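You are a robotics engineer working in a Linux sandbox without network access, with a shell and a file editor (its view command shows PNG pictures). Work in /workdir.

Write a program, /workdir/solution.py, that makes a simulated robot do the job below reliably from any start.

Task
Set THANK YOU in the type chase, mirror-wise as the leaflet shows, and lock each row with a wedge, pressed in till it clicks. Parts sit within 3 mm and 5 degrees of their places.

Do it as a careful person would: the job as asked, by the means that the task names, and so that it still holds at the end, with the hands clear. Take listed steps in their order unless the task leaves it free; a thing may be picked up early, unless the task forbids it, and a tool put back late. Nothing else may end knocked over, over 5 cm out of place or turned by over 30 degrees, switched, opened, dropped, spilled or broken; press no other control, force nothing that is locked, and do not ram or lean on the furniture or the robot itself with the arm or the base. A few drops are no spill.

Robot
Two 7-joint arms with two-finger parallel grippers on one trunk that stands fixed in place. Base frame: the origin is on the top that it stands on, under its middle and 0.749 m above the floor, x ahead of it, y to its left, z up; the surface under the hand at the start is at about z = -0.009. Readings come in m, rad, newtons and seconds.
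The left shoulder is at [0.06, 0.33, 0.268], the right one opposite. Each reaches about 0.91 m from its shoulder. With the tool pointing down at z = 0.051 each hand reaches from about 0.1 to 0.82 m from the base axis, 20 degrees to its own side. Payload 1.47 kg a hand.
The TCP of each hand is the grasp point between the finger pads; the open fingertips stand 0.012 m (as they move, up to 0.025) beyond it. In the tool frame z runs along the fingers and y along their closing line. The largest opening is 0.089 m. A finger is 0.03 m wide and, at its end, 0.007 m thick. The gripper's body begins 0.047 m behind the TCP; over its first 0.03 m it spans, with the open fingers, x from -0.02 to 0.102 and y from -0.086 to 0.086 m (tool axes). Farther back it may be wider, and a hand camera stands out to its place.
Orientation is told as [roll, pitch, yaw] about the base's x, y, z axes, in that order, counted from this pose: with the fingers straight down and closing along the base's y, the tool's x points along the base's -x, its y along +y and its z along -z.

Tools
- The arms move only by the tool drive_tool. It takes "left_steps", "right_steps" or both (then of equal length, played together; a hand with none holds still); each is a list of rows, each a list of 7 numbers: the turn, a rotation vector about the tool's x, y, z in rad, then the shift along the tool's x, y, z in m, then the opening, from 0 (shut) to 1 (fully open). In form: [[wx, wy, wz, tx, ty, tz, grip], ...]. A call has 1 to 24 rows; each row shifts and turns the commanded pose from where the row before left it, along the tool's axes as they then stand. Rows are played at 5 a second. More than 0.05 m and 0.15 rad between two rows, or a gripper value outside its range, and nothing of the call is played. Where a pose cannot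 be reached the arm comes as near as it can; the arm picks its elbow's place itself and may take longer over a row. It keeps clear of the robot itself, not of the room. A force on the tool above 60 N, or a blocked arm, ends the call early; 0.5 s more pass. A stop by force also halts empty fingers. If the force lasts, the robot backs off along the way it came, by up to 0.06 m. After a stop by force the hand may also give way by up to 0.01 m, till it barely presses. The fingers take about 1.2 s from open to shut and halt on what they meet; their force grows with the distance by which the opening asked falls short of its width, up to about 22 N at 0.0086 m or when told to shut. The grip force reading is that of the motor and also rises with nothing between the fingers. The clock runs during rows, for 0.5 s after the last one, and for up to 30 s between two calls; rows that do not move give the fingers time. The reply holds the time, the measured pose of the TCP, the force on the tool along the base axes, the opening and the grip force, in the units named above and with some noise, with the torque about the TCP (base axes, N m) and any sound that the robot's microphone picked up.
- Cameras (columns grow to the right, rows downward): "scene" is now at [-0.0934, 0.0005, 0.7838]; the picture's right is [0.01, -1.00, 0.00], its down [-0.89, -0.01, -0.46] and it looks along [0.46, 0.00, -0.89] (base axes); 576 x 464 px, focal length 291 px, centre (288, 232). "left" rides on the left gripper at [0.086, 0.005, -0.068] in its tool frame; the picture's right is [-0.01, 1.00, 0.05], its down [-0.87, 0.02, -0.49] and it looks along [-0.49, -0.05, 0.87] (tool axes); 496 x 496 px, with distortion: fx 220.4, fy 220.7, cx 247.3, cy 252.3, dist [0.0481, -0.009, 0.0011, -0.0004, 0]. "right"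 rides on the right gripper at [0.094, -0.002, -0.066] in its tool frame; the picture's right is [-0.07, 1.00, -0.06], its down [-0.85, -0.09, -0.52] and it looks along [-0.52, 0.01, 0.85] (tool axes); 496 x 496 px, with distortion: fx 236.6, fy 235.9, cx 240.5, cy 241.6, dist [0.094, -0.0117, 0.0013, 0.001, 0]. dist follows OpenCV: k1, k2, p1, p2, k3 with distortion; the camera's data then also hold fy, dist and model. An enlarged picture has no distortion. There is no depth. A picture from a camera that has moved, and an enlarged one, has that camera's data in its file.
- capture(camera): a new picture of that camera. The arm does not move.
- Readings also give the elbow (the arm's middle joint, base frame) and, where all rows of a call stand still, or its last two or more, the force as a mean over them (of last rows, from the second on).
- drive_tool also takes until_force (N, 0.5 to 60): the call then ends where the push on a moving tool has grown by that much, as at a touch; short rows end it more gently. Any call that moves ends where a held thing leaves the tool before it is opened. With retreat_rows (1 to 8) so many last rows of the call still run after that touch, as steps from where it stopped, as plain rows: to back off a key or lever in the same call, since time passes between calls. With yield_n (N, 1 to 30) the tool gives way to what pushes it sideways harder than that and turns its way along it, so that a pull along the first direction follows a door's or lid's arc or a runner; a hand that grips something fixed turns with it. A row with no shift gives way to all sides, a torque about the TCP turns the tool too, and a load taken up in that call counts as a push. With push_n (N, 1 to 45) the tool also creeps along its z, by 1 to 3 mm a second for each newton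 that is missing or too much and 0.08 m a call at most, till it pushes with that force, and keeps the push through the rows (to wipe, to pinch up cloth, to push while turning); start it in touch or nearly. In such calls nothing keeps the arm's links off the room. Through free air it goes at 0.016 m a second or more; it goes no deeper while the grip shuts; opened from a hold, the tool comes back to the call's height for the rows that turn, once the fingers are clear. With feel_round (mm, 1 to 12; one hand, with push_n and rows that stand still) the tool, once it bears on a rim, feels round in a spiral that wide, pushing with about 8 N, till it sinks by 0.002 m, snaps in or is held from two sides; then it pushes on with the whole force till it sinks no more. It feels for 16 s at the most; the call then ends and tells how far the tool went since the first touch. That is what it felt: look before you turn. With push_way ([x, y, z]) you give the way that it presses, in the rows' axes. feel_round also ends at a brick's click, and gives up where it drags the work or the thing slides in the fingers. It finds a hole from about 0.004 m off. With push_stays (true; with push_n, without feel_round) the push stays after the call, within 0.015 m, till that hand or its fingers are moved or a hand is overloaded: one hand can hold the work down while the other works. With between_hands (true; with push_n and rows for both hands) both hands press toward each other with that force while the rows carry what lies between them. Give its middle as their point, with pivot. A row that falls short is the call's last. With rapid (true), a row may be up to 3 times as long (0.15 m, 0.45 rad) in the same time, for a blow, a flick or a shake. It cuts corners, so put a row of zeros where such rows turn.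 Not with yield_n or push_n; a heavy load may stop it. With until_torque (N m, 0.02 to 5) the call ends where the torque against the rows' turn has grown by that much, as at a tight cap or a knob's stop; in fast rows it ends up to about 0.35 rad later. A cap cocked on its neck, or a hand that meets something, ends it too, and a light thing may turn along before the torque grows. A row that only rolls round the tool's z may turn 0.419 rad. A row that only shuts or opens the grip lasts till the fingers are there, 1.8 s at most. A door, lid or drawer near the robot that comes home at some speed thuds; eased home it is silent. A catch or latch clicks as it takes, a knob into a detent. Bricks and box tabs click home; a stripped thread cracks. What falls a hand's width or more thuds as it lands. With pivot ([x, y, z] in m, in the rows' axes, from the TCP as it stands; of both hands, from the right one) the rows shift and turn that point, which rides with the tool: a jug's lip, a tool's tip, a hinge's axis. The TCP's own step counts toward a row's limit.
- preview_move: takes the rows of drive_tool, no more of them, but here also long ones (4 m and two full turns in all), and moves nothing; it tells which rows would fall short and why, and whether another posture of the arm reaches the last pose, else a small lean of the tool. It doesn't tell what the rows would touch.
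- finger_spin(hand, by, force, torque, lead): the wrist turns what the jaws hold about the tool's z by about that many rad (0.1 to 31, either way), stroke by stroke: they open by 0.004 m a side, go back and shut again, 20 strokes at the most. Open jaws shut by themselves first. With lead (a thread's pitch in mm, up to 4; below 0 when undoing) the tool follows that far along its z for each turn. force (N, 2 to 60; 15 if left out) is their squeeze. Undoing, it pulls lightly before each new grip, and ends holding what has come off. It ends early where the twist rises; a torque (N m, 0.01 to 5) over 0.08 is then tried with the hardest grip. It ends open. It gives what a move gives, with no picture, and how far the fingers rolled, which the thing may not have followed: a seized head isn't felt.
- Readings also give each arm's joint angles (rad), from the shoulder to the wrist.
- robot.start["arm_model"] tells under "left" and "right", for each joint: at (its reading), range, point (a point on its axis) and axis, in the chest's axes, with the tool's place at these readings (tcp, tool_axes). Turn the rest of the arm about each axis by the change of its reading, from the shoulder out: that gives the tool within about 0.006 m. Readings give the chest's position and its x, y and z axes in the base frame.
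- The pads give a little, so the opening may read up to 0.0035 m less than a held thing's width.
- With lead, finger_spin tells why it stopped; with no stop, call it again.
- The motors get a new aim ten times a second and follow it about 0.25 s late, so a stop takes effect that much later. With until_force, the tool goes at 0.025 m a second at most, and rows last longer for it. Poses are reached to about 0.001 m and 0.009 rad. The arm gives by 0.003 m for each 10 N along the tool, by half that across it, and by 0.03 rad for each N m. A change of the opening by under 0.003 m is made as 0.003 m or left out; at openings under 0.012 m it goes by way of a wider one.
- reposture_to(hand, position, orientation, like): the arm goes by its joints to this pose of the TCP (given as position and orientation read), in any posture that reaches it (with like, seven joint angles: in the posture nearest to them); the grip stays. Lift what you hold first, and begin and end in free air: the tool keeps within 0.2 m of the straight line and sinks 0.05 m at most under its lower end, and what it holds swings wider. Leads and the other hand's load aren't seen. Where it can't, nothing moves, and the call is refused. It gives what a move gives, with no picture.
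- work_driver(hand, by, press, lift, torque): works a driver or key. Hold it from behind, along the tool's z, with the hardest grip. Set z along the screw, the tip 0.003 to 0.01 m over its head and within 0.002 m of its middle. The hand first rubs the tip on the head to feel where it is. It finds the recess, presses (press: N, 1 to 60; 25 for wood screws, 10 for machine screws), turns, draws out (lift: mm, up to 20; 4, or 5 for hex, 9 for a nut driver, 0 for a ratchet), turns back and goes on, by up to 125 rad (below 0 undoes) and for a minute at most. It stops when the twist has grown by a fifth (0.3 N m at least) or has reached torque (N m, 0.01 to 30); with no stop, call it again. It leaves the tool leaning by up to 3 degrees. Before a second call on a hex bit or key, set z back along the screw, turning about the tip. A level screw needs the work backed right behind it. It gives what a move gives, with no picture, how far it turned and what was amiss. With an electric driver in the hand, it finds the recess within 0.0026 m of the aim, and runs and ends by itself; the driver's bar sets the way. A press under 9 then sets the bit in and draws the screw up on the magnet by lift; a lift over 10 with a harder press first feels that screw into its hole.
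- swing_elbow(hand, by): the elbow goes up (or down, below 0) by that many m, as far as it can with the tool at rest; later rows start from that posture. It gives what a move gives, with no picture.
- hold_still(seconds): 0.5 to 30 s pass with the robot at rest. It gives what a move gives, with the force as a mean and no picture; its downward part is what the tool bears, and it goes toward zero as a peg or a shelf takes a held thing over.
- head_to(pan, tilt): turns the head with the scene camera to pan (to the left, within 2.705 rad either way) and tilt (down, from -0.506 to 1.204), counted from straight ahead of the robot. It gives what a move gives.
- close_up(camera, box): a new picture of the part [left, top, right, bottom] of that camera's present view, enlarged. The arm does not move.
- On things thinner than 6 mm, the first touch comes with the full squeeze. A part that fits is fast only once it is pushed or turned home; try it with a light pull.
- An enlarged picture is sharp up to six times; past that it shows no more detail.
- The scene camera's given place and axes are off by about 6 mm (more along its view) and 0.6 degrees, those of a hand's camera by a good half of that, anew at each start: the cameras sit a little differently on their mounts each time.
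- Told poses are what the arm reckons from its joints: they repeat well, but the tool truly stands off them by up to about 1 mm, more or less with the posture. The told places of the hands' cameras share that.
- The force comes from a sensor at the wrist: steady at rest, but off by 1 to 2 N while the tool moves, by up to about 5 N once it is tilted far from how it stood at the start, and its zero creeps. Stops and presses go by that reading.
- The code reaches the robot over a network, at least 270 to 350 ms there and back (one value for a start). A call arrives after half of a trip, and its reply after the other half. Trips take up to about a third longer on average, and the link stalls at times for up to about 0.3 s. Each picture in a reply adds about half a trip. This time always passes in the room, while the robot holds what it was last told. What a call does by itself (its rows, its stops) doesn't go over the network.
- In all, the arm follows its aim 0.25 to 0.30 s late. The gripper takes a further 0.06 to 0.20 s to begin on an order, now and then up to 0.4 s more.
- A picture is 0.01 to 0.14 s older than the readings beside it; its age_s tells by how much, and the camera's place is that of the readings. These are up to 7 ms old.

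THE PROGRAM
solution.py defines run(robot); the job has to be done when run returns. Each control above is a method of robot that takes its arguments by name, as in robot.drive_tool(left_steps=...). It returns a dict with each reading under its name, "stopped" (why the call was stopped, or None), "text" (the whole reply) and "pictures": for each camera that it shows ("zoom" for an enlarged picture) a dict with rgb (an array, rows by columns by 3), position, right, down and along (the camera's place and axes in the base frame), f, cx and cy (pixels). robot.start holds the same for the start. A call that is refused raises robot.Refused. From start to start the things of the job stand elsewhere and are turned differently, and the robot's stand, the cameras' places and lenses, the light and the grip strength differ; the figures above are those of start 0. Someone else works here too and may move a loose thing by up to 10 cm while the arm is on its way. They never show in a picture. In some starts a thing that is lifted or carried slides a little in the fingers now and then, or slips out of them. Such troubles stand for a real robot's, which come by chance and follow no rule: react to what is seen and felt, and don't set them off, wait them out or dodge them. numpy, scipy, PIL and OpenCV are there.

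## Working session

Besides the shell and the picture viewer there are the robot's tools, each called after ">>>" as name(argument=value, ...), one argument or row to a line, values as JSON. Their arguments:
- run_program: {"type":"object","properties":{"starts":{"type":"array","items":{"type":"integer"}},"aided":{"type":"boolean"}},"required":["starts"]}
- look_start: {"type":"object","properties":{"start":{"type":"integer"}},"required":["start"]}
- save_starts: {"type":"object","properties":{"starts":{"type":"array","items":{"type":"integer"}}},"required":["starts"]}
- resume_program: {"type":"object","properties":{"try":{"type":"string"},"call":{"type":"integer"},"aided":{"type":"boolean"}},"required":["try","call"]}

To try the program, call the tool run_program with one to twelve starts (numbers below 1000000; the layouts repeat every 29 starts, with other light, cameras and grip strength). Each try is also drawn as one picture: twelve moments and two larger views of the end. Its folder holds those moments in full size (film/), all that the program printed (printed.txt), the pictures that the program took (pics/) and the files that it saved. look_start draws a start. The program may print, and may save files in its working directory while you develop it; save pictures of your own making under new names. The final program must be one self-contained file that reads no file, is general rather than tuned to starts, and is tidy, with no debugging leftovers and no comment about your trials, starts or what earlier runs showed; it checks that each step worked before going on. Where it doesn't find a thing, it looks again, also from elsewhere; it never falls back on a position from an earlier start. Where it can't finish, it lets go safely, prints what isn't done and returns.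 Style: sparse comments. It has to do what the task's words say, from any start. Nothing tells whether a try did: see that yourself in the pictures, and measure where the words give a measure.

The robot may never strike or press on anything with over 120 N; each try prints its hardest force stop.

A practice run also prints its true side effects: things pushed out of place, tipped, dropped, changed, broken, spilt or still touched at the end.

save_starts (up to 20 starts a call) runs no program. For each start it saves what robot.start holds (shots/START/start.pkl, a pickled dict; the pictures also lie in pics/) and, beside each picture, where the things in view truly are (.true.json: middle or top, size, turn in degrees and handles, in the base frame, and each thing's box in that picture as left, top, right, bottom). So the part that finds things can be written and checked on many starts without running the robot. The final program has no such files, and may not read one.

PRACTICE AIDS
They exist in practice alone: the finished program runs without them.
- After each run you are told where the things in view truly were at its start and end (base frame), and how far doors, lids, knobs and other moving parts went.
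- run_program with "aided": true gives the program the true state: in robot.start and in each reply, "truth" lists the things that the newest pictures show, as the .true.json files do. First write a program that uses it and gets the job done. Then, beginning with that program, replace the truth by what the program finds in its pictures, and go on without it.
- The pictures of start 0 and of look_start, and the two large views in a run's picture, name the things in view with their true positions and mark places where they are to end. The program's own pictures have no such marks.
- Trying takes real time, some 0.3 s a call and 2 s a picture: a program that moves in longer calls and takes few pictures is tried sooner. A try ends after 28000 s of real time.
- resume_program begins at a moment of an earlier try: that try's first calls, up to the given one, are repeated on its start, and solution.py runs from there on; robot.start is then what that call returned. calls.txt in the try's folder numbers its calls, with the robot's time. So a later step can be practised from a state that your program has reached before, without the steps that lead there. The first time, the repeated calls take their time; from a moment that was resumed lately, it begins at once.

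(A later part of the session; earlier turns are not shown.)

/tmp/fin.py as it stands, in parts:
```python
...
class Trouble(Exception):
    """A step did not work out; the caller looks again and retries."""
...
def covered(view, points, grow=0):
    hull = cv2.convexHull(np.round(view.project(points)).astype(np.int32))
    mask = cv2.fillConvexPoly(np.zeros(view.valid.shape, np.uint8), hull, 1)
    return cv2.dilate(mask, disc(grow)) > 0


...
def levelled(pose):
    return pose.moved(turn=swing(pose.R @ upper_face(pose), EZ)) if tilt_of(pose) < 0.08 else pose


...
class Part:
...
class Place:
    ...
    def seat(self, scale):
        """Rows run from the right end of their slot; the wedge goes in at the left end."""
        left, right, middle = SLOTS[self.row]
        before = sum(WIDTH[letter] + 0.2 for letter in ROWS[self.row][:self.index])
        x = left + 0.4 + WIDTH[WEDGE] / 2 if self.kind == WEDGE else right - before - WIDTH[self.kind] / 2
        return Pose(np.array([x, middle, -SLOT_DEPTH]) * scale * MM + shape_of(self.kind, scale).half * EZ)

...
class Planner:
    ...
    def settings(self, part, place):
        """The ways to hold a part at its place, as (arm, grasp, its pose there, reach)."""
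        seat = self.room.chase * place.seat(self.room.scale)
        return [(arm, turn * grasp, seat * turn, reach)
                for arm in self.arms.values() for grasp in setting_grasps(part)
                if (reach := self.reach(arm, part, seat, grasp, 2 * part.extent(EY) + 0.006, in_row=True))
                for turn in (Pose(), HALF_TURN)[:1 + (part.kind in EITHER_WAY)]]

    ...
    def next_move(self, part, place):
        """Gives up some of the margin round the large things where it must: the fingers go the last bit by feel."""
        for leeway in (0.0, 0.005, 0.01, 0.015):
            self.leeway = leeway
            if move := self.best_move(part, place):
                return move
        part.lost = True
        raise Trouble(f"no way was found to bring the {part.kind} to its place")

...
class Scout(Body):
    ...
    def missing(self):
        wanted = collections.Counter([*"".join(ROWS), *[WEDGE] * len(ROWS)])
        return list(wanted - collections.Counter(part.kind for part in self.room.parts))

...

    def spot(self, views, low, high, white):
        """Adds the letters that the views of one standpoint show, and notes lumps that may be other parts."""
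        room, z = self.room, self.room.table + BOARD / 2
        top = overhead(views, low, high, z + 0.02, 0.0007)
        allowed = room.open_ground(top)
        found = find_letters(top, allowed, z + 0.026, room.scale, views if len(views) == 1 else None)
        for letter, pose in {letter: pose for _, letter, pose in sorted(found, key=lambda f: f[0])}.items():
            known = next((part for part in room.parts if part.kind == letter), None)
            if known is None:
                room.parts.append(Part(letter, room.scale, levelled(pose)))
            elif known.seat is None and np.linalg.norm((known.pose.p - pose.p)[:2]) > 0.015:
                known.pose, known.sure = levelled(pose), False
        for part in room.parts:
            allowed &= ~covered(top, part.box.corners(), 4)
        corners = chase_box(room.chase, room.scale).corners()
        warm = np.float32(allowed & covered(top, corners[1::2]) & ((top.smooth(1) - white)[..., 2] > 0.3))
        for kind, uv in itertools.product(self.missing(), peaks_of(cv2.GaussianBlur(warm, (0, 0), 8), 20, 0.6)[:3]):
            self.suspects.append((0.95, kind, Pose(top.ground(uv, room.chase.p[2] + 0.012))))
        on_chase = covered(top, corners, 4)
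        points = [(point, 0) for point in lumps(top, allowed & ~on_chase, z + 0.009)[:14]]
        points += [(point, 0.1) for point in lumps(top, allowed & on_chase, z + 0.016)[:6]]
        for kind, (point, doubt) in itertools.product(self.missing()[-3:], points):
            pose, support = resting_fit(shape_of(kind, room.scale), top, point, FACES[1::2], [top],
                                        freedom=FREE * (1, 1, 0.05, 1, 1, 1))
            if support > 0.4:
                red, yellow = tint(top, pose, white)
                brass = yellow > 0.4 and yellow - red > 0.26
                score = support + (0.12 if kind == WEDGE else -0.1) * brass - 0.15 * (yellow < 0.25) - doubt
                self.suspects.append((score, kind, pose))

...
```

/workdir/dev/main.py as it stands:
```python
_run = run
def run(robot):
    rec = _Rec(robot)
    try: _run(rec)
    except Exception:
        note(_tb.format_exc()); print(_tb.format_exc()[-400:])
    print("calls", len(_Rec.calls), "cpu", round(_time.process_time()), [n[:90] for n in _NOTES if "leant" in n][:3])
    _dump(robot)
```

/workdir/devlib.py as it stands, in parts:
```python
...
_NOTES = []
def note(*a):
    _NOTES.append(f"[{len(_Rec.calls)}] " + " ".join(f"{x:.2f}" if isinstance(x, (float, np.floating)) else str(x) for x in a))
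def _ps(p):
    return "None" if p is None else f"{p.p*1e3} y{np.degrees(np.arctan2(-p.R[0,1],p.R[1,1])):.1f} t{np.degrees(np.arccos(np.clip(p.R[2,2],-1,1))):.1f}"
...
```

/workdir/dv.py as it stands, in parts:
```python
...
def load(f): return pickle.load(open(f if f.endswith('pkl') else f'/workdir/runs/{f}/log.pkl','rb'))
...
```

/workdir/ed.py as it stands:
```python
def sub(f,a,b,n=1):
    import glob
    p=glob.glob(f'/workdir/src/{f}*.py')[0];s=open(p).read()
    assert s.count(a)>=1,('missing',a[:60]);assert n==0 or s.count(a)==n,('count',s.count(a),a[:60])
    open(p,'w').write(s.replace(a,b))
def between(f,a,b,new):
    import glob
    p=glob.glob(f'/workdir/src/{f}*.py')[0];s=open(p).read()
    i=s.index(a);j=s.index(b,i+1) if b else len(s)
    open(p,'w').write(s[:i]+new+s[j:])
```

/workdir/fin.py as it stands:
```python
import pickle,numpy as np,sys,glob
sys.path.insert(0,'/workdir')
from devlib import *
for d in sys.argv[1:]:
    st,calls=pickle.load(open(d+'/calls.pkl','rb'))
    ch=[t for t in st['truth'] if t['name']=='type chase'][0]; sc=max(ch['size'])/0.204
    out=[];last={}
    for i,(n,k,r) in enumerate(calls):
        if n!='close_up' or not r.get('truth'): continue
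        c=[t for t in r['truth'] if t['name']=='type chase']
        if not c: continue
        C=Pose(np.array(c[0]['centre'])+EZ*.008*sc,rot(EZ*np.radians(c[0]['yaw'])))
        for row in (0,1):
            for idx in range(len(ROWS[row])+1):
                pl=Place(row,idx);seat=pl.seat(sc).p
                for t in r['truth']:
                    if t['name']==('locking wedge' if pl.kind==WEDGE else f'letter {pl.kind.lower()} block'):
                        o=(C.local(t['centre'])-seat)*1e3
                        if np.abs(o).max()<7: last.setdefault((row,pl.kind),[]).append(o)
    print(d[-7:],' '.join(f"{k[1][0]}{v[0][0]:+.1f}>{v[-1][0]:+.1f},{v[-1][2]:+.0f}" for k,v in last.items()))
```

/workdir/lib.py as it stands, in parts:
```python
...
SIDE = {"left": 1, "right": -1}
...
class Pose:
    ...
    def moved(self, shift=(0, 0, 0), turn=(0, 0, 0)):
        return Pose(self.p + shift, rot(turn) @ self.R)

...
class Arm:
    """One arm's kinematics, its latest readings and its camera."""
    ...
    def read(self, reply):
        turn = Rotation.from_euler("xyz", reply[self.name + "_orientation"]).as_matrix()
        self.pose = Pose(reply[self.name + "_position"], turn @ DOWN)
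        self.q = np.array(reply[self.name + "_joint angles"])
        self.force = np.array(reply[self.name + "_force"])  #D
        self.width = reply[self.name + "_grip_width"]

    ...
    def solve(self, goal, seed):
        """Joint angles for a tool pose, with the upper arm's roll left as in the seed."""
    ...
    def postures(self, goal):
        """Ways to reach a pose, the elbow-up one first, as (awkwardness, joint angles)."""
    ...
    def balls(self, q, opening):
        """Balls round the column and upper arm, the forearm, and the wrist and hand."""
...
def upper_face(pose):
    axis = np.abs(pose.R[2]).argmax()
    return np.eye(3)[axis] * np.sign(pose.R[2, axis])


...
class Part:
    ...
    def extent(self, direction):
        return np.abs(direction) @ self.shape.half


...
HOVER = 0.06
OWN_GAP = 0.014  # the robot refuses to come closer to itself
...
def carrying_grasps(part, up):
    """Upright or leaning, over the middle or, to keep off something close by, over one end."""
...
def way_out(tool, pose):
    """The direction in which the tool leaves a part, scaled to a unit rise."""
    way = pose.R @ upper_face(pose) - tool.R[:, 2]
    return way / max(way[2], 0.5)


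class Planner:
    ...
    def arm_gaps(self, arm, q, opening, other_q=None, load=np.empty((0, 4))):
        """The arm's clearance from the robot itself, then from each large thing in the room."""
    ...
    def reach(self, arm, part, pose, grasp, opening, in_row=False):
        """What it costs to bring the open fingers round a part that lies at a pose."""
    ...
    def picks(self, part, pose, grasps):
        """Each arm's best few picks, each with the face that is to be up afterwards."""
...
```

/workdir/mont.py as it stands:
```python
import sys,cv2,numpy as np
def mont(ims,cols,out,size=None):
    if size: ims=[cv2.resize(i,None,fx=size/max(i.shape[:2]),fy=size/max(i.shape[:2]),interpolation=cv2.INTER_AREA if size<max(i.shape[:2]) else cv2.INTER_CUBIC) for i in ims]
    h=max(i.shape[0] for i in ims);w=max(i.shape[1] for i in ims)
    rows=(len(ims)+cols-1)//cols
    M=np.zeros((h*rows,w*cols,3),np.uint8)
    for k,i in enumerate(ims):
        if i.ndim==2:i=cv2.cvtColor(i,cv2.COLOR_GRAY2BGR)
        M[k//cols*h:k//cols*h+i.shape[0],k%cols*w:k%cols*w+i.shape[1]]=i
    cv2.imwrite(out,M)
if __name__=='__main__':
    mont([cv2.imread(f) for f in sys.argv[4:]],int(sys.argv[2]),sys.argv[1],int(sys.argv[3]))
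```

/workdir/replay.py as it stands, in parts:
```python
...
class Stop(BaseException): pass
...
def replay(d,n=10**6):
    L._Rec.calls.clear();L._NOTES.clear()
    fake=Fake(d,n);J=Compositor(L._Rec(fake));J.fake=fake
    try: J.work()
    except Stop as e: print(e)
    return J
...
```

```bash
cd /workdir; cat > /tmp/a.py <<'E'
import sys; sys.path.insert(0,'/workdir')
from replay import *
import glob,re
np.set_printoptions(precision=2)
for d in sorted(glob.glob('runs/0[123]*')):
    s=int(d.split('start')[1])
    if s%29!=1 and d!='runs/029_start23' or d<'runs/012': continue
    try: st,C=pickle.load(open(d+'/calls.pkl','rb'));n=open(d+'/notes.txt').read()
    except Exception: continue
    bx,by,ba=(.453,.498,-11) if s%29==1 else (.499,.497,-2)
    v=np.array([-np.sin(np.radians(ba)),np.cos(np.radians(ba)),0]);dist=lambda p:(p-(bx,by,0))@v+1.073
    a=Arm('right',st);Q=[np.array(r['right_joint angles']) for _,_,r in C if isinstance(r,dict) and 'right_joint angles' in r]
    Q=[q for u,w in zip(Q,Q[1:]) if np.abs(u-w).max()>.01 for q in np.linspace(u,w,int(np.abs(u-w).max()/.1)+2)]
    G=[]
    for q in Q:
        u,f,h=a.balls(q,.04);G.append((dist(u[-1,:3]),dist(f[4,:3])))
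    G=np.array(G);i=G[:,0].argmin();j=G[:,1].argmin()
    w=[l for l in n.splitlines() if 'outline' in l and ' -5' in l[14:34]][-1:]
    print(d[5:],'elbow',round(G[i,0]*1e3),Q[i],'side',round(G[j,1]*1e3),w[0][14:] if w else '');print('     ',[l[:62] for l in n.splitlines() if 'MOVE O' in l][:1],[l[:90] for l in n.splitlines() if 'leant' in l][:1])
E
python3 /tmp/a.py
```

```text
012_start1 elbow 103 [ 0.71 -0.55  0.09  2.6   0.04  1.09 -2.39] side 63 
      [] ['[1] reposture_to 3.30 the right forearm leant on something, up to 93 N | hardest press of ']
015_start1 elbow 109 [ 1.23 -0.44  0.04  2.88  0.01  1.22  0.1 ] side 87  225.26 -531.88   -7.63] y-97.6 t0.0 0.18
      ['[265] MOVE O right put 3.52 pick 1.08 lean 29.56 -> [341.07  1'] []
020_start30 elbow 117 [ 1.16 -0.42  0.07  2.62  0.03  1.24 -0.04] side 85 [ 223.74 -550.88   -7.68] y-100.8 t0.0 0.27
      ['[292] MOVE O left put 5.98 pick 3.51 lean 45.26 -> [341.32  12'] []
022_start59 elbow 178 [-0.08 -0.55  0.1   2.41 -0.02  1.29 -0.66] side 109 222.22 -549.63   -5.  ] y-100.5 t0.0 0.27
      [] ['[1] reposture_to 1.90 the right forearm leant on something, up to 31 N | stopped (right ha']
024_start59 elbow 108 [ 1.18 -0.45  0.04  2.88  0.03  1.22  0.02] side 80  222.03 -553.64   -7.97] y-100.8 t0.0 0.28
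      ['[276] MOVE O right put 3.33 pick 0.90 lean 29.79 -> [341.34  1'] []
024_start88 elbow 93 [ 1.3  -0.49  0.04  2.78 -0.    1.15 -0.07] side 90 [ 223.25 -547.76   -7.45] y-100.8 t0.0 0.21
      ['[292] MOVE O right put 3.26 pick 0.85 lean 29.79 -> [341.31  1'] []
025_start117 elbow 111 [ 1.18 -0.43  0.04  2.87  0.03  1.22  0.02] side 85  222.23 -552.66   -7.74] y-100.8 t0.0 0.22
      ['[289] MOVE O right put 3.33 pick 0.90 lean 29.79 -> [341.56  1'] []
029_start23 elbow 66 [ 1.55 -0.76  0.04  2.87  0.16  1.48  0.22] side 68 [ 205.31 -568.15   -1.99] y-90.0 t0.0 0.20
      ['[252] MOVE O left set 0.66 pick 0.56 lean 0.00 -> [349.81  29.'] ['[354] reposture_to 660.60 the right upper arm leant on something, up to 42 N | stopped (ri']
030_start146 elbow 108 [ 1.19 -0.45  0.03  2.88  0.03  1.22  0.01] side 84 [ 222.96 -551.77   -7.46] y-100.8 t0.0 0.27
      ['[288] MOVE O right put 3.42 pick 1.02 lean 29.79 -> [341.6   1'] []
030_start175 elbow 102 [ 1.16 -0.47  0.03  2.64  0.05  1.26  0.11] side 82  222.35 -554.71   -7.66] y-100.5 t0.0 0.29
      [] []
```

```bash
cd /workdir; grep -n " O \|TROUBLE" runs/030_start175/notes.txt | grep -v options | cut -c1-130 | sed -n 1,22p; cat > /tmp/a.py <<'E'
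import sys; sys.path.insert(0,'/workdir')
from replay import *
class Got(BaseException): pass
orig=Planner.next_move
def nm(self,part,place):
    if part.kind=='O': G[:]=[self,part,place]; raise Stop('got')
    return orig(self,part,place)
G=[];Planner.next_move=nm
J=replay('030_start175');P,part,place=G;r=J.room
Planner.next_move=orig
for p in r.loose: print(p.kind,L._ps(p.pose))
for er in (.0,.066,.08):
    L.ELBOW_ROOM=er
    print(er,[(p.arm.name,round(p.cost,2),np.round(p.reach.q,2).tolist()) for p,_ in P.picks(part,part.pose,carrying_grasps)][:3])
rows=[]
for arm in J.arms.values():
  for cost,grasp,up in carrying_grasps(part,upper_face(part.pose)):
    pose=part.pose;opening=2*part.extent(grasp.R[:,1])+.006
    tool=pose*grasp;hover=tool.moved(way_out(tool,pose)*HOVER)
    for awk,q in arm.postures(tool):
        ab=arm.solve(hover,q)
        g=np.array([P.arm_gaps(arm,x,opening) for x in (q,q if ab is None else ab)]).min(0)
        rows.append((min(g[0]-OWN_GAP,g[1:].min())*1e3,SIDE[arm.name],ab is not None,cost,awk,g[0]*1e3,g[-1]*1e3,*q))
print(len(rows));print(np.array(sorted(rows,reverse=True)[:12]))
print(J.arms['right'].limits.T)
E
python3 /tmp/a.py
```

```text
43:[56]   letter O [ 101.06 -209.02   11.61] y-22.7 t0.8
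71:[87] TROUBLE the fingers did not close on the T
74:[92] TROUBLE the T is not where it was
188:[302]   refit O [ 100.19 -208.07   12.56] y-22.6 t1.0 0.82 moved [-0.87  0.95  0.96]
190:[302] TROUBLE no way was found to bring the O to its place
191:[306]   letter O [  99.93 -208.58   11.23] y-22.7 t0.7
192:[309]   refit O [  98.04 -208.76    9.4 ] y-21.9 t0.8 0.87 moved [-1.89 -0.18 -1.83]
194:[309] TROUBLE no way was found to bring the O to its place
195:[312]   letter O [  99.99 -208.26   11.85] y-22.5 t1.2
196:[315]   refit O [ 101.99 -206.26   11.85] y-22.5 t0.0 0.00 moved [2. 2. 0.]
197:[315] TROUBLE the O is not where it was
198:[318]   letter O [  99.98 -208.05   11.74] y-22.7 t0.8
199:[322]   refit O [ 100.91 -207.41   13.08] y-23.3 t0.7 0.72 moved [0.94 0.64 1.34]
201:[322] TROUBLE no way was found to bring the O to its place
202:[326]   letter O [  99.82 -208.44   11.21] y-22.8 t0.5
203:[329]   refit O [  99.96 -208.01   11.54] y-22.3 t0.8 0.79 moved [0.14 0.43 0.33]
205:[329] TROUBLE no way was found to bring the O to its place
206:[332]   letter O [ 100.01 -207.98   11.65] y-22.6 t1.6
207:[336]   refit O [  98.28 -214.36    9.15] y-21.1 t7.1 0.76 moved [-1.73 -6.37 -2.5 ]
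209:[336] TROUBLE no way was found to bring the O to its place
211:[341]   letter O [ 100.61 -207.44   11.92] y-23.8 t2.8
212:[344]   refit O [  99.15 -208.22   11.59] y-22.8 t0.8 0.88 moved [-1.45 -0.78 -0.33]
Setback: the fingers did not close on the T.
Setback: the T is not where it was.
got
O [ 100.44 -207.73   12.6 ] y-22.2 t0.0
U [ 100.51 -207.6    12.6 ] y156.2 t0.0
wedge [ 160.65 -274.24   -0.33] y-105.0 t90.0
0.0 []
0.066 []
0.08 []
1612
[[ 52.38  -1.     0.     2.19   3.    66.38 300.25   1.46   0.69  -0.3    2.22  -2.96  -1.07   2.94]
 [ 52.37   1.     1.     2.19   0.5   66.37 300.24   0.58   0.67   0.6    2.48  -0.63  -0.48   2.81]
 [ 52.19  -1.     0.     1.89   3.    66.19 300.25   1.46   0.7   -0.3    2.22  -2.95  -1.06   2.94]
 [ 52.18   1.     1.     1.89   0.5   66.18 300.24   0.58   0.68   0.6    2.47  -0.61  -0.48   2.78]
 [ 48.77  -1.     0.     1.62   3.    62.77 265.24   1.47   0.44  -0.3    2.42  -2.99  -0.83   2.98]
 [ 46.62  -1.     0.     2.69   3.    60.62 294.38   1.46   0.66  -0.3    2.25  -2.96  -1.06   2.95]
 [ 46.6    1.     1.     2.69   0.5   60.6  294.37   0.59   0.65   0.6    2.46  -0.65  -0.46   2.84]
 [ 46.39  -1.     0.     1.89   3.    60.39 294.38   1.46   0.68  -0.3    2.24  -2.96  -1.05   2.94]
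 [ 46.37   1.     1.     1.89   0.5   60.37 294.36   0.59   0.67   0.6    2.46  -0.62  -0.47   2.81]
 [ 46.2   -1.     0.     1.59   3.    60.2  294.37   1.46   0.69  -0.3    2.24  -2.95  -1.05   2.94]
 [ 46.19   1.     1.     1.59   0.5   60.19 294.36   0.6    0.69   0.6    2.46  -0.6   -0.48   2.78]
 [ 45.72  -1.     0.     1.32   3.    59.72 262.44   1.47   0.43  -0.3    2.45  -2.99  -0.82   2.99]]
[[-3.05 -2.02 -3.05 -0.05 -3.05 -1.66 -3.05]
 [ 3.05  2.06  3.05  3.16  3.05  3.11  3.05]]
```

```bash
cd /workdir; grep -n " U \| O " runs/030_start175/notes.txt | grep -v options | cut -c1-120 | sed -n 1,14p; sed -n 100,160p src/d_find.py; sed -n 8,20p src/h_scout.py; grep -n "def missing" -A5 src/h_scout.py | cut -d- -f2-; grep -n "def best_fit" -A7 src/c_vision.py | cut -d- -f2-
```

```text
43:[56]   letter O [ 101.06 -209.02   11.61] y-22.7 t0.8
44:[56]   letter U [296.54 354.9   11.49] y-103.0 t1.5
58:[70]   letter U [296.09 354.53  11.35] y-102.5 t0.8
61:[72]   letter U [296.78 353.23  10.29] y-102.9 t1.0
75:[94]   letter U [  99.89 -208.12   10.09] y158.5 t7.0
188:[302]   refit O [ 100.19 -208.07   12.56] y-22.6 t1.0 0.82 moved [-0.87  0.95  0.96]
189:[302]   refit U [ 102.81 -203.63   17.07] y157.9 t1.2 0.69 moved [2.92 4.49 6.98]
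190:[302] TROUBLE no way was found to bring the O to its place
191:[306]   letter O [  99.93 -208.58   11.23] y-22.7 t0.7
192:[309]   refit O [  98.04 -208.76    9.4 ] y-21.9 t0.8 0.87 moved [-1.89 -0.18 -1.83]
193:[309]   refit U [ 102.5  -206.91   14.04] y157.4 t0.4 0.76 moved [1.99 0.69 1.43]
194:[309] TROUBLE no way was found to bring the O to its place
195:[312]   letter O [  99.99 -208.26   11.85] y-22.5 t1.2
196:[315]   refit O [ 101.99 -206.26   11.85] y-22.5 t0.0 0.00 moved [2. 2. 0.]
    return middle, root, np.stack([np.roll(pattern, i, 1) for i in range(len(ANGLES))])


def read_glyph(top, blob, z, scale):
    """Matches a dark blob to the letters under any slant. Gives (letter, pose) guesses."""
    flip = np.array([1, -1])
    centre, root = whitened(np.argwhere(blob)[:, ::-1] * flip)
    pattern = sample(np.float32(blob), (centre + POLAR @ root) * flip)
    pattern = ndimage.gaussian_filter(pattern, 0.7, mode=("nearest", "wrap"))
    misfit = {k: ((glyph_signature(k)[2] - pattern) ** 2).mean((1, 2)) for k in GLYPHS}
    point = top.ground(centre * flip, z)
    ray = unit(point - top.pose.p)
    for letter in sorted(GLYPHS, key=lambda k: misfit[k].min())[:2]:
        cost = misfit[letter]
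        middle, own, _ = glyph_signature(letter)
        dips = np.nonzero((cost <= np.roll(cost, 1)) & (cost < np.roll(cost, -1))
                          & (cost < min(0.085, min(m.min() for m in misfit.values()) + 0.025)))[0]
        if letter == "O" and len(dips):
            dips = np.arange(0, 36, 3)
        for angle in ANGLES[dips[dips < 36] if letter in EITHER_WAY else dips]:
            across, up = root @ rot(EZ * angle)[:2, :2] @ np.linalg.inv(own)
            level = np.outer(EX, up) - np.outer(EY, across)
            u, s, vt = np.linalg.svd(level - np.outer(ray, ray @ level), full_matrices=False)
            slant = np.outer(ray, vt[1]) * np.sqrt(1 - (s[1] / s[0]) ** 2)
            for axes in (level, u * s / s[0] @ vt + slant, u * s / s[0] @ vt - slant):
                a, _, b = np.linalg.svd(axes, full_matrices=False)
                R = np.column_stack([a @ b, np.cross(*(a @ b).T)])
                if R[2, 2] > -0.3:
                    yield letter, Pose(point - R @ np.r_[middle, BODY / 2] * scale * MM, R)


def find_letters(top, allowed, z, scale, views=None):
    """Blocks whose raised letter shows at about height z, as (support, letter, pose)."""
    pixel = top.pixel(EZ * z)
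    warmth = cv2.GaussianBlur(top.log @ np.float32([2.5, 0, -1.5]), (0, 0), 0.5 * MM / pixel)
    ink = cv2.morphologyEx(warmth, cv2.MORPH_BLACKHAT, disc(8 * MM / pixel))
    deepest = cv2.dilate(cv2.erode(ink, disc(1.5 * MM / pixel)), disc(7 * MM / pixel))
    found, taken = [], ~allowed
    for share in (0.55, 0.72):
        mask = np.uint8(ink > np.maximum(0.35, share * deepest))
        labels, _ = ndimage.label(cv2.morphologyEx(mask, cv2.MORPH_OPEN, disc(1.2 * MM / pixel)))
        areas = np.bincount(labels.ravel()) * (pixel / scale / MM) ** 2
        for label in np.nonzero((areas > 90) & (areas < 850))[0]:
            blob = labels == label
            if taken[blob].mean() > 0.5:
                continue
            guesses = [(k, g) for k, pose in read_glyph(top, blob, z, scale)
                       for g in sweep(shape_of(k, scale), top, [pose], 1.5 * MM, 1.5 * MM)]
            freedom = FREE * (1, 1, 1 if views else 0.05, 1, 1, 1)
            fits = [(*refine(shape_of(k, scale), g, views or [top], 3 * MM, freedom), k) for k, g in guesses]
            if fits:
                pose, _, letter = max(fits, key=lambda f: f[1])
                pose, support = refine(shape_of(letter, scale), pose, views or [top], 2 * MM, freedom)
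                if support > 0.55:
                    found.append((support, letter, pose))
                    taken = taken | blob
    return found


def lumps(top, allowed, z):
    """Places with edges in several directions, as a small thing has."""
HALF_TURNS = [Pose(R=rot(axis * np.pi)) for axis in (EX, EY, EZ)]


def evidence(shape, pose, views, covers):
    """A score that favours the guess that explains more edges, and the support. Views may be a little off."""
    fits = [refine(shape, pose, [view], 1.8 * MM, NUDGED, covers) for view in views]
    score = sum(len(view.trace(shape, fit, covers)[0]) * (support - 0.5) for view, (fit, support) in zip(views, fits))
    return score, np.mean([support for _, support in fits])


def robot_white(view):
    return colour_at(view, [(0.06, 0.33 * side, z) for side in (1, -1) for z in np.linspace(0.15, 0.3, 12)])

243:    def missing(self):
        wanted = collections.Counter([*"".join(ROWS), *[WEDGE] * len(ROWS)])
        return list(wanted - collections.Counter(part.kind for part in self.room.parts))

    def covers(self, part=None):
        return [p.box for p in self.room.parts if p is not part] + self.room.frame_boxes()
189:def best_fit(shape, guesses, views, **options):
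    """Of fits that are borne out about equally, the one that explains more edges wins."""
    def merit(fit):
        return fit[1] * sum(shape.visible(fit[0], view.pose.p).sum() for view in views) ** 0.35

    return max((refine(shape, guess, views, **options) for guess in guesses), key=merit, default=(None, 0.0))
```

```bash
cd /workdir; python3 - <<'E'
from ed import *
between('h','''            known = next((part for part in room.parts if part.kind == letter), None)''','''        for part in room.parts:
            allowed &= ~covered(top, part.box''','''            self.record(letter, levelled(pose))
''')
sub('h','''    def spot(self, views, low, high, white):''','''    def record(self, letter, pose):
        """Where a letter is read on top of another part, both are forgotten till that place has been examined."""
        room = self.room
        known = next((part for part in room.parts if part.kind == letter), None)
        there = [part for part in room.parts if np.linalg.norm((part.pose.p - pose.p)[:2]) < 0.015]
        note("  letter", letter, _ps(pose), "CONFLICT" * (bool(there) and known not in there))  #D
        if known in there or any(part.seat is not None for part in filter(None, [known, *there])):
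            return
        room.parts = [part for part in room.parts if part is not known and part not in there]
        if there:
            self.suspects.append((1.0, letter, pose))
        else:
            room.parts.append(Part(letter, room.scale, pose))

    def spot(self, views, low, high, white):''')
sub('g','''        part.lost = True
        raise Trouble(f"no way''','''        seat = self.room.chase * place.seat(self.room.scale)
        for other in self.room.loose:
            other.lost = np.linalg.norm(other.pose.p - [part.pose.p, seat.p], axis=1).min() < 0.05
        raise Trouble(f"no way''')
E
grep -n "\.spot(\|\.survey(\|\.scan(\|\.search(" src/*.py | cut -c1-140; cat > /tmp/a.py <<'E'
import sys; sys.path.insert(0,'/workdir')
from replay import *
J=replay('030_start175',110);print('\n'.join(n[:120] for n in L._NOTES[-8:]));print(J.missing())
E
python3 /tmp/a.py; cat src/*.py | grep -v '#D$' > /tmp/fin.py; python3 lint.py /tmp/fin.py
cat > /tmp/mis.py <<'E'
import glob,re,numpy as np,pickle
tot=0
for d in sorted(glob.glob('runs/0[23]*')):
    try: n=open(d+'/notes.txt').read()
    except Exception: continue
    R=[(int(i),k,float(x),float(y)) for i,k,x,y in re.findall(r'\[(\d+)\] +letter (\S) \[ *(\S+) +(\S+)',n)]
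    tot+=len(R);last={}
    for i,k,x,y in R:
        for k2,(x2,y2) in last.items():
            if k2!=k and np.hypot(x-x2,y-y2)<20: print(d[5:],i,k,'on',k2,round(np.hypot(x-x2,y-y2)),end=' | ')
        last[k]=(x,y)
print(tot)
E
python3 /tmp/mis.py
```

```text
src/h_scout.py:180:        self.spot(views, WORK_LOW, WORK_HIGH, robot_white(views[0]))
src/h_scout.py:385:        self.spot(views, WORK_LOW, WORK_HIGH, white)
src/h_scout.py:390:        self.spot([view], point[:2] - 0.14, point[:2] + 0.14, arm.white)
src/h_scout.py:400:                    views.append(self.scan(point, views))
src/i_job.py:21:                    self.search(BEHIND_ARMS, self.missing(), 0.7)
src/i_job.py:55:            self.survey()
src/i_job.py:58:            self.search([part.pose.p], [part.kind], 0.6)
src/i_job.py:81:        self.survey()
src/i_job.py:83:            self.search(points, [kind], least)
Setback: the fingers did not close on the T.
Setback: the T is not where it was.
diverged at 95: reposture_to vs recorded close_up
[87] TROUBLE the fingers did not close on the T
[88] MOVE T right set 0.37 pick 0.24 lean 24.67 -> [184.93  76.95  10.89] y133.4 t0.0 leeway 0.00
[92]   refit T [214.21 -82.57   9.62] y-116.6 t16.9 0.12 moved [ 1.01 -0.97  0.62]
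[92] TROUBLE the T is not where it was
[94]   letter U [  99.89 -208.12   10.09] y158.5 t7.0 CONFLICT
[94]   letter T [139.33 -22.7    4.15] y-116.4 t0.0 
[94]   letter K [ 320.61 -105.69    7.77] y-30.7 t13.6 
[94]   lump U [  99.89 -208.12   10.09] y158.5 t7.0 1.00
['O', 'U']
unused attrs set()
long []
020_start14 170 T on H 19 | 020_start14 192 H on T 18 | 020_start30 71 U on O 9 | 020_start32 195 H on T 19 | 020_start33 218 H on T 10 | 020_start38 323 U on O 15 | 021_start66 441 T on H 11 | 024_start106 203 T on H 17 | 024_start88 62 U on O 6 | 025_start132 150 H on T 15 | 026_start148 61 T on H 9 | 026_start148 85 H on T 9 | 030_start175 94 U on O 1 | 030_start175 306 O on U 0 | 030_start175 312 O on U 0 | 030_start175 318 O on U 0 | 030_start175 326 O on U 0 | 030_start175 332 O on U 0 | 030_start175 338 U on O 6 | 030_start175 341 O on U 5 | 030_start175 348 O on U 6 | 030_start175 356 O on U 6 | 030_start175 362 O on U 6 | 030_start175 366 O on U 7 | 030_start57 373 N on A 19 | 946
```

```bash
cd /workdir; python3 - <<'E'
from ed import *
sub('h','''        if known in there or any(part.seat is not None for part in filter(None, [known, *there])):
            return
        room.parts = [part for part in room.parts if part is not known and part not in there]
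        if there:
''','''        if known is not None and (known in there or any(part.seat is not None for part in [known, *there])):
            return
        doubted = [part for part in there if part.seat is None]
        room.parts = [part for part in room.parts if part is not known and part not in doubted]
        if doubted:
''')
sub('h','read on top of another part,','read on top of a loose part,')
E
grep -n "def record" -A16 src/h_scout.py | cut -d- -f2-; cat src/*.py | grep -v '#D$' > /tmp/fin.py; python3 lint.py /tmp/fin.py; grep " T \| H \|TROUBLE" runs/026_start148/notes.txt | grep -v options | cut -c1-110 | head -12; ./build.sh dev/log.py dev/main.py
```

```text
287:    def record(self, letter, pose):
        """Where a letter is read on top of a loose part, both are forgotten till that place has been examined."""
        room = self.room
        known = next((part for part in room.parts if part.kind == letter), None)
        there = [part for part in room.parts if np.linalg.norm((part.pose.p - pose.p)[:2]) < 0.015]
        note("  letter", letter, _ps(pose), "CONFLICT" * (bool(there) and known not in there))  #D
        if known is not None and (known in there or any(part.seat is not None for part in [known, *there])):
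            return
        doubted = [part for part in there if part.seat is None]
        room.parts = [part for part in room.parts if part is not known and part not in doubted]
        if doubted:
            self.suspects.append((1.0, letter, pose))
        else:
            room.parts.append(Part(letter, room.scale, pose))

    def spot(self, views, low, high, white):
        """Adds the letters that the views of one standpoint show, and notes lumps that may be other parts."""
unused attrs set()
long []
[53]   letter H [ 322.45 -297.62   18.42] y39.5 t0.9
[53]   letter T [ 240.87 -198.9    18.55] y-103.2 t1.6
[61]   letter T [ 329.69 -291.82   32.15] y148.4 t43.7
[83]   refit T [ 336.76 -296.4    32.16] y130.4 t39.2 0.19 moved [ 7.08 -4.58  0.01]
[83] TROUBLE the T is not where it was
[85]   letter H [ 321.72 -296.28   15.05] y40.0 t1.2
[85]   letter T [ 243.29 -198.54   20.49] y-103.6 t1.4
[87]   refit T [ 241.99 -198.1    19.12] y-103.3 t0.2 0.85 moved [-1.29  0.44 -1.37]
[87] MOVE T left set 0.44 pick 0.36 lean 0.00 -> [320.03 -28.02  16.62] y-10.7 t0.0
[91]   refit T [ 240.94 -198.42   19.45] y-103.2 t0.2 0.83 moved [-0.79 -0.41  0.86]
[105] check T 1 [-0.22  0.32  0.  ] [-0.    0.    0.11] 0.85
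[108]   refit H [ 323.26 -296.38   17.25] y40.0 t1.0 0.80 moved [ 0.81  1.24 -1.17]
```

>>> run_program(
  starts=[175,88,30,148],
  aided=true,
)

```text
start 175: the program ran to its end; ended at 887 s after 437 calls; force stops 0; side effects: none; picture: runs/031_start175/film.png
truly, at the start (base frame, m): type chase middle [0.255, 0.046, 0.0], turned 133.0 degrees; letter t block middle [0.213, -0.082, 0.008], turned -121.0 degrees; letter h block middle [0.236, 0.28, 0.012], turned -29.0 degrees; letter a block middle [0.219, -0.26, 0.012], turned -141.0 degrees; letter n block middle [0.181, 0.273, 0.012], turned -1.0 degrees; letter k block middle [0.32, -0.105, 0.009], turned -30.0 degrees; letter y block middle [0.393, 0.253, 0.012], turned -146.0 degrees; letter o block middle [0.1, -0.208, 0.012], turned 158.0 degrees; letter u block middle [0.297, 0.355, 0.012], turned -103.0 degrees; locking wedge middle [0.258, 0.194, 0.001], turned -100.0 degrees; locking wedge middle [0.161, -0.275, -0.001], turned 76.0 degrees; type leaflet middle [0.516, 0.039, 0.125], turned -99.0 degrees; yellow star t-shirt middle [0.444, 0.502, 0.028], its own corners (two of the hem, then the upper outer ends) [[0.434, 0.424, -0.002], [0.439, 0.496, -0.002], [0.55, 0.532, -0.003], [0.358, 0.463, -0.003]], the middle of its top edge [0.482, 0.58, 0.001], 20% lying open; shirt basket middle [0.453, 0.498, 0.037], turned -11.0 degrees; left type board middle [0.294, 0.287, -0.004], turned -104.0 degrees; right type board middle [0.212, -0.185, -0.004], turned -101.0 degrees
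truly, at the end (base frame, m): type chase middle [0.255, 0.046, 0.0], turned 133.0 degrees; letter t block middle [0.185, 0.077, 0.011], turned 134.0 degrees; letter h block middle [0.204, 0.056, 0.011], turned -46.0 degrees; letter a block middle [0.226, 0.034, 0.011], turned 134.0 degrees; letter n block middle [0.248, 0.01, 0.011], turned -46.0 degrees; letter k block middle [0.269, -0.012, 0.011], turned 134.0 degrees; letter y block middle [0.253, 0.09, 0.011], turned 133.0 degrees; letter o block middle [0.274, 0.068, 0.011], turned -46.0 degrees; letter u block middle [0.292, 0.049, 0.011], turned 133.0 degrees; locking wedge middle [0.287, -0.031, 0.009], turned -46.0 degrees; locking wedge middle [0.307, 0.034, 0.009], turned -47.0 degrees; left type board middle [0.294, 0.287, -0.004], turned -104.0 degrees; yellow star t-shirt middle [0.444, 0.502, 0.028], its own corners (two of the hem, then the upper outer ends) [[0.434, 0.424, -0.002], [0.439, 0.496, -0.002], [0.55, 0.532, -0.003], [0.358, 0.463, -0.003]], the middle of its top edge [0.482, 0.58, 0.001], 20% lying open; shirt basket middle [0.453, 0.498, 0.037], turned -11.0 degrees; right type board middle [0.212, -0.185, -0.004], turned -101.0 degrees; type leaflet middle [0.516, 0.039, 0.125], turned -99.0 degrees
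THANK YOU is set and both rows are locked.
calls 437 cpu 68 []

start 88: the program ran to its end; ended at 821 s after 411 calls; force stops 0; side effects: none; picture: runs/031_start88/film.png
truly, at the start (base frame, m): type chase middle [0.255, 0.046, 0.0], turned 133.0 degrees; letter t block middle [0.213, -0.08, 0.008], turned -124.0 degrees; letter h block middle [0.236, 0.28, 0.012], turned -29.0 degrees; letter a block middle [0.219, -0.26, 0.012], turned -141.0 degrees; letter n block middle [0.181, 0.273, 0.012], turned -1.0 degrees; letter k block middle [0.32, -0.105, 0.009], turned -29.0 degrees; letter y block middle [0.393, 0.253, 0.012], turned -146.0 degrees; letter o block middle [0.1, -0.208, 0.012], turned 158.0 degrees; letter u block middle [0.297, 0.355, 0.012], turned -103.0 degrees; locking wedge middle [0.256, 0.186, -0.001], turned -104.0 degrees; locking wedge middle [0.164, -0.28, -0.001], turned 85.0 degrees; type leaflet middle [0.516, 0.039, 0.125], turned -99.0 degrees; yellow star t-shirt middle [0.444, 0.502, 0.028], its own corners (two of the hem, then the upper outer ends) [[0.434, 0.424, -0.002], [0.439, 0.496, -0.002], [0.55, 0.532, -0.003], [0.358, 0.463, -0.003]], the middle of its top edge [0.482, 0.58, 0.001], 20% lying open; shirt basket middle [0.453, 0.498, 0.037], turned -11.0 degrees; left type board middle [0.294, 0.287, -0.004], turned -104.0 degrees; right type board middle [0.212, -0.185, -0.004], turned -101.0 degrees
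truly, at the end (base frame, m): type chase middle [0.209, 0.079, 0.0], turned 134.0 degrees; letter t block middle [0.14, 0.11, 0.011], turned 133.0 degrees; letter h block middle [0.159, 0.089, 0.011], turned -47.0 degrees; letter a block middle [0.18, 0.067, 0.011], turned 133.0 degrees; letter n block middle [0.202, 0.043, 0.011], turned -47.0 degrees; letter k block middle [0.224, 0.02, 0.011], turned 134.0 degrees; letter y block middle [0.207, 0.123, 0.011], turned 134.0 degrees; letter o block middle [0.229, 0.101, 0.011], turned -46.0 degrees; letter u block middle [0.247, 0.082, 0.011], turned 134.0 degrees; locking wedge middle [0.241, 0.002, 0.009], turned 133.0 degrees; locking wedge middle [0.261, 0.067, 0.009], turned 133.0 degrees; left type board middle [0.294, 0.287, -0.004], turned -104.0 degrees; yellow star t-shirt middle [0.444, 0.502, 0.028], its own corners (two of the hem, then the upper outer ends) [[0.434, 0.424, -0.002], [0.439, 0.496, -0.002], [0.55, 0.532, -0.003], [0.358, 0.463, -0.003]], the middle of its top edge [0.482, 0.58, 0.001], 20% lying open; shirt basket middle [0.453, 0.498, 0.037], turned -11.0 degrees; right type board middle [0.212, -0.185, -0.004], turned -101.0 degrees; type leaflet middle [0.516, 0.039, 0.125], turned -99.0 degrees
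Setback: the sightings of the chase do not agree.
THANK YOU is set and both rows are locked.
calls 411 cpu 90 []

start 30: the program ran to its end; ended at 913 s after 454 calls; force stops 0; side effects: none; picture: runs/031_start30/film.png
truly, at the start (base frame, m): type chase middle [0.255, 0.046, 0.0], turned 133.0 degrees; letter t block middle [0.213, -0.081, 0.008], turned -122.0 degrees; letter h block middle [0.236, 0.28, 0.012], turned -29.0 degrees; letter a block middle [0.219, -0.259, 0.012], turned -141.0 degrees; letter n block middle [0.181, 0.273, 0.012], turned -1.0 degrees; letter k block middle [0.32, -0.103, 0.009], turned -30.0 degrees; letter y block middle [0.393, 0.254, 0.012], turned -146.0 degrees; letter o block middle [0.1, -0.208, 0.012], turned 158.0 degrees; letter u block middle [0.296, 0.355, 0.012], turned -103.0 degrees; locking wedge middle [0.257, 0.197, -0.001], turned -102.0 degrees; locking wedge middle [0.166, -0.272, 0.004], turned -70.0 degrees; type leaflet middle [0.516, 0.039, 0.125], turned -99.0 degrees; yellow star t-shirt middle [0.444, 0.502, 0.028], its own corners (two of the hem, then the upper outer ends) [[0.434, 0.424, -0.002], [0.439, 0.496, -0.002], [0.55, 0.532, -0.003], [0.358, 0.463, -0.003]], the middle of its top edge [0.482, 0.58, 0.001], 20% lying open; shirt basket middle [0.453, 0.498, 0.037], turned -11.0 degrees; left type board middle [0.294, 0.287, -0.004], turned -104.0 degrees; mailer leaflet middle [0.462, 0.871, 0.145], turned -101.0 degrees
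truly, at the end (base frame, m): type chase middle [0.255, 0.046, 0.0], turned 133.0 degrees; letter t block middle [0.185, 0.077, 0.011], turned 133.0 degrees; letter h block middle [0.204, 0.057, 0.011], turned -47.0 degrees; letter a block middle [0.226, 0.034, 0.011], turned 134.0 degrees; letter n block middle [0.248, 0.011, 0.011], turned -47.0 degrees; letter k block middle [0.27, -0.012, 0.011], turned 134.0 degrees; letter y block middle [0.253, 0.091, 0.011], turned 133.0 degrees; letter o block middle [0.274, 0.068, 0.011], turned -47.0 degrees; letter u block middle [0.292, 0.048, 0.011], turned 133.0 degrees; locking wedge middle [0.287, -0.031, 0.009], turned -47.0 degrees; locking wedge middle [0.307, 0.034, 0.009], turned 133.0 degrees; left type board middle [0.295, 0.288, -0.004], turned -104.0 degrees; yellow star t-shirt middle [0.444, 0.502, 0.028], its own corners (two of the hem, then the upper outer ends) [[0.434, 0.424, -0.002], [0.439, 0.496, -0.002], [0.55, 0.532, -0.003], [0.358, 0.463, -0.003]], the middle of its top edge [0.482, 0.58, 0.001], 20% lying open; shirt basket middle [0.453, 0.498, 0.037], turned -11.0 degrees; right type board middle [0.211, -0.183, -0.004], turned -101.0 degrees; type leaflet middle [0.516, 0.039, 0.125], turned -99.0 degrees
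Setback: the fingers met something on the way to the K.
Setback: the K is not where it was.
Setback: the fingers met something on the way to the wedge.
THANK YOU is set and both rows are locked.
calls 454 cpu 68 []

start 148: the program ran to its end; ended at 831 s after 415 calls; force stops 0; side effects: none; picture: runs/031_start148/film.png
truly, at the start (base frame, m): type chase middle [0.249, -0.043, 0.006], turned -11.0 degrees; letter t block middle [0.242, -0.198, 0.018], turned -103.0 degrees; letter h block middle [0.324, -0.297, 0.018], turned 40.0 degrees; letter a block middle [0.482, 0.231, 0.018], turned -20.0 degrees; letter n block middle [0.376, 0.236, 0.018], turned -26.0 degrees; letter k block middle [0.246, -0.325, 0.018], turned 127.0 degrees; letter y block middle [0.494, 0.143, 0.014], turned 162.0 degrees; letter o block middle [0.406, 0.099, 0.018], turned 1.0 degrees; letter u block middle [0.342, -0.388, 0.018], turned -135.0 degrees; locking wedge middle [0.296, 0.143, 0.014], turned -107.0 degrees; locking wedge middle [0.328, -0.213, 0.014], turned -106.0 degrees; type leaflet middle [0.562, -0.162, 0.131], turned -100.0 degrees; left type board middle [0.378, 0.199, 0.002], turned -108.0 degrees; right type board middle [0.265, -0.273, 0.002], turned -106.0 degrees
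truly, at the end (base frame, m): type chase middle [0.249, -0.043, 0.006], turned -11.0 degrees; letter t block middle [0.321, -0.027, 0.016], turned -11.0 degrees; letter h block middle [0.294, -0.022, 0.016], turned 169.0 degrees; letter a block middle [0.265, -0.017, 0.016], turned -11.0 degrees; letter n block middle [0.235, -0.012, 0.016], turned -11.0 degrees; letter k block middle [0.205, -0.007, 0.016], turned -11.0 degrees; letter y block middle [0.275, -0.076, 0.016], turned -11.0 degrees; letter o block middle [0.246, -0.071, 0.016], turned -11.0 degrees; letter u block middle [0.221, -0.066, 0.016], turned -11.0 degrees; locking wedge middle [0.181, -0.002, 0.015], turned -11.0 degrees; locking wedge middle [0.202, -0.063, 0.015], turned -11.0 degrees; right type board middle [0.265, -0.273, 0.002], turned -106.0 degrees; yellow star t-shirt middle [0.522, 0.397, 0.034], its own corners (two of the hem, then the upper outer ends) [[0.509, 0.319, 0.004], [0.517, 0.391, 0.004], [0.629, 0.423, 0.003], [0.435, 0.361, 0.003]], the middle of its top edge [0.563, 0.474, 0.007], 21% lying open; shirt basket middle [0.531, 0.392, 0.039], turned -13.0 degrees; left type board middle [0.378, 0.199, 0.002], turned -108.0 degrees; type leaflet middle [0.562, -0.162, 0.131], turned -100.0 degrees
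THANK YOU is set and both rows are locked.
calls 415 cpu 36 []
```

```bash
cd /workdir; for d in runs/031*; do echo $d; grep -v options $d/notes.txt | grep -A6 CONFLICT | cut -c1-120 | head -16; done; python3 fin.py runs/031* | cut -c1-200; python3 - <<'E'
import pickle,numpy as np
st,C=pickle.load(open('/workdir/runs/031_start88/calls.pkl','rb'))
last=None
for i,(n,k,r) in enumerate(C):
    if isinstance(r,dict):
        for t in r.get('truth') or []:
            if t['name']=='type chase' and (last is None or np.linalg.norm(np.subtract(t['centre'],last))>.003):
                last=t['centre'];print(i,n,last,[(c[0],c[2].get('left_position'),c[2].get('right_position')) for c in C[max(0,i-3):i] if 'left_position' in c[2]])
E
```

```text
runs/031_start148
runs/031_start175
runs/031_start30
runs/031_start88
[90]   letter U [ 102.2  -215.32   15.87] y4.4 t20.4 CONFLICT
[90]   letter A [ 218.88 -259.51   12.93] y-141.4 t0.0 
[90]   lump U [ 102.2  -215.32   15.87] y4.4 t20.4 1.00
[96]   examined O [ 100.5  -207.92   12.3 ] y-22.3 t0.7 [0. 0. 1.] 0.84 [0.27 0.55]
[96]   lump wedge [ 167.93 -284.      5.69] y76.9 t103.6 0.82
[102]   examined wedge [ 163.77 -279.72   -0.52] y-105.5 t90.8 [-1. -0. -0.] 0.93 [0.22 0.71]
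[105]   refit T [213.08 -79.21   8.08] y-123.6 t22.9 0.82 moved [ 1.53 -0.09 -4.76]
tart148 T-1.2>-0.2,+0 H-0.6>-0.6,+0 A+0.1>+0.1,+0 N-0.6>+0.6,+0 K+0.3>+0.3,+0 w-0.4>-0.4,+1 Y-0.3>-0.3,+0 O-0.2>-0.2,+0 U-0.8>-0.8,+0 w+0.1>+0.1,+1
tart175 T-0.4>-0.4,+1 H-1.1>-0.4,+1 A-0.1>-0.1,+1 N-0.4>-0.4,+1 K+0.6>+0.6,+1 w-0.7>-0.7,+1 Y-0.0>-0.0,+1 O+0.5>+0.5,+1 U+0.2>+0.2,+1 w-0.7>+0.1,+1
start30 T-0.4>-0.4,+1 H-0.4>+0.3,+1 A-0.1>-0.1,+1 N-1.1>+0.3,+1 K-0.1>-0.1,+1 w-0.7>-0.7,+1 Y-0.0>+0.7,+1 O+0.5>+0.5,+1 U-0.5>-0.5,+1 w+0.1>+0.1,+1
start88 T+0.1>-0.5,+1 H-0.6>-0.6,+1 A+0.4>+0.4,+1 N+0.8>+0.1,+1 K+0.4>-0.3,+1 w+0.6>-0.1,+1 Y-1.2>-0.5,+1 O-0.0>-0.7,+1 U-0.3>-1.0,+1 w-0.4>-0.4,+1
0 reposture_to [0.255, 0.046, 0.0] []
21 drive_tool [0.21, 0.079, 0.0] [('drive_tool', [0.2825, 0.0834, 0.1095], [0.3198, -0.3799, 0.2497]), ('reposture_to', [0.3431, 0.0149, 0.0691], [0.3198, -0.3799, 0.2497])]
```

```bash
cd /workdir; cat src/*.py | grep -v '#D$' > solution.py; python3 lint.py solution.py; grep -c "note(\|truth\|open(\|pickle" solution.py; python3 -c "import solution; print('ok')"; cp solution.py solution_final_032.py; cp -r src src_v7
```

```text
unused attrs set()
long []
0
ok
```

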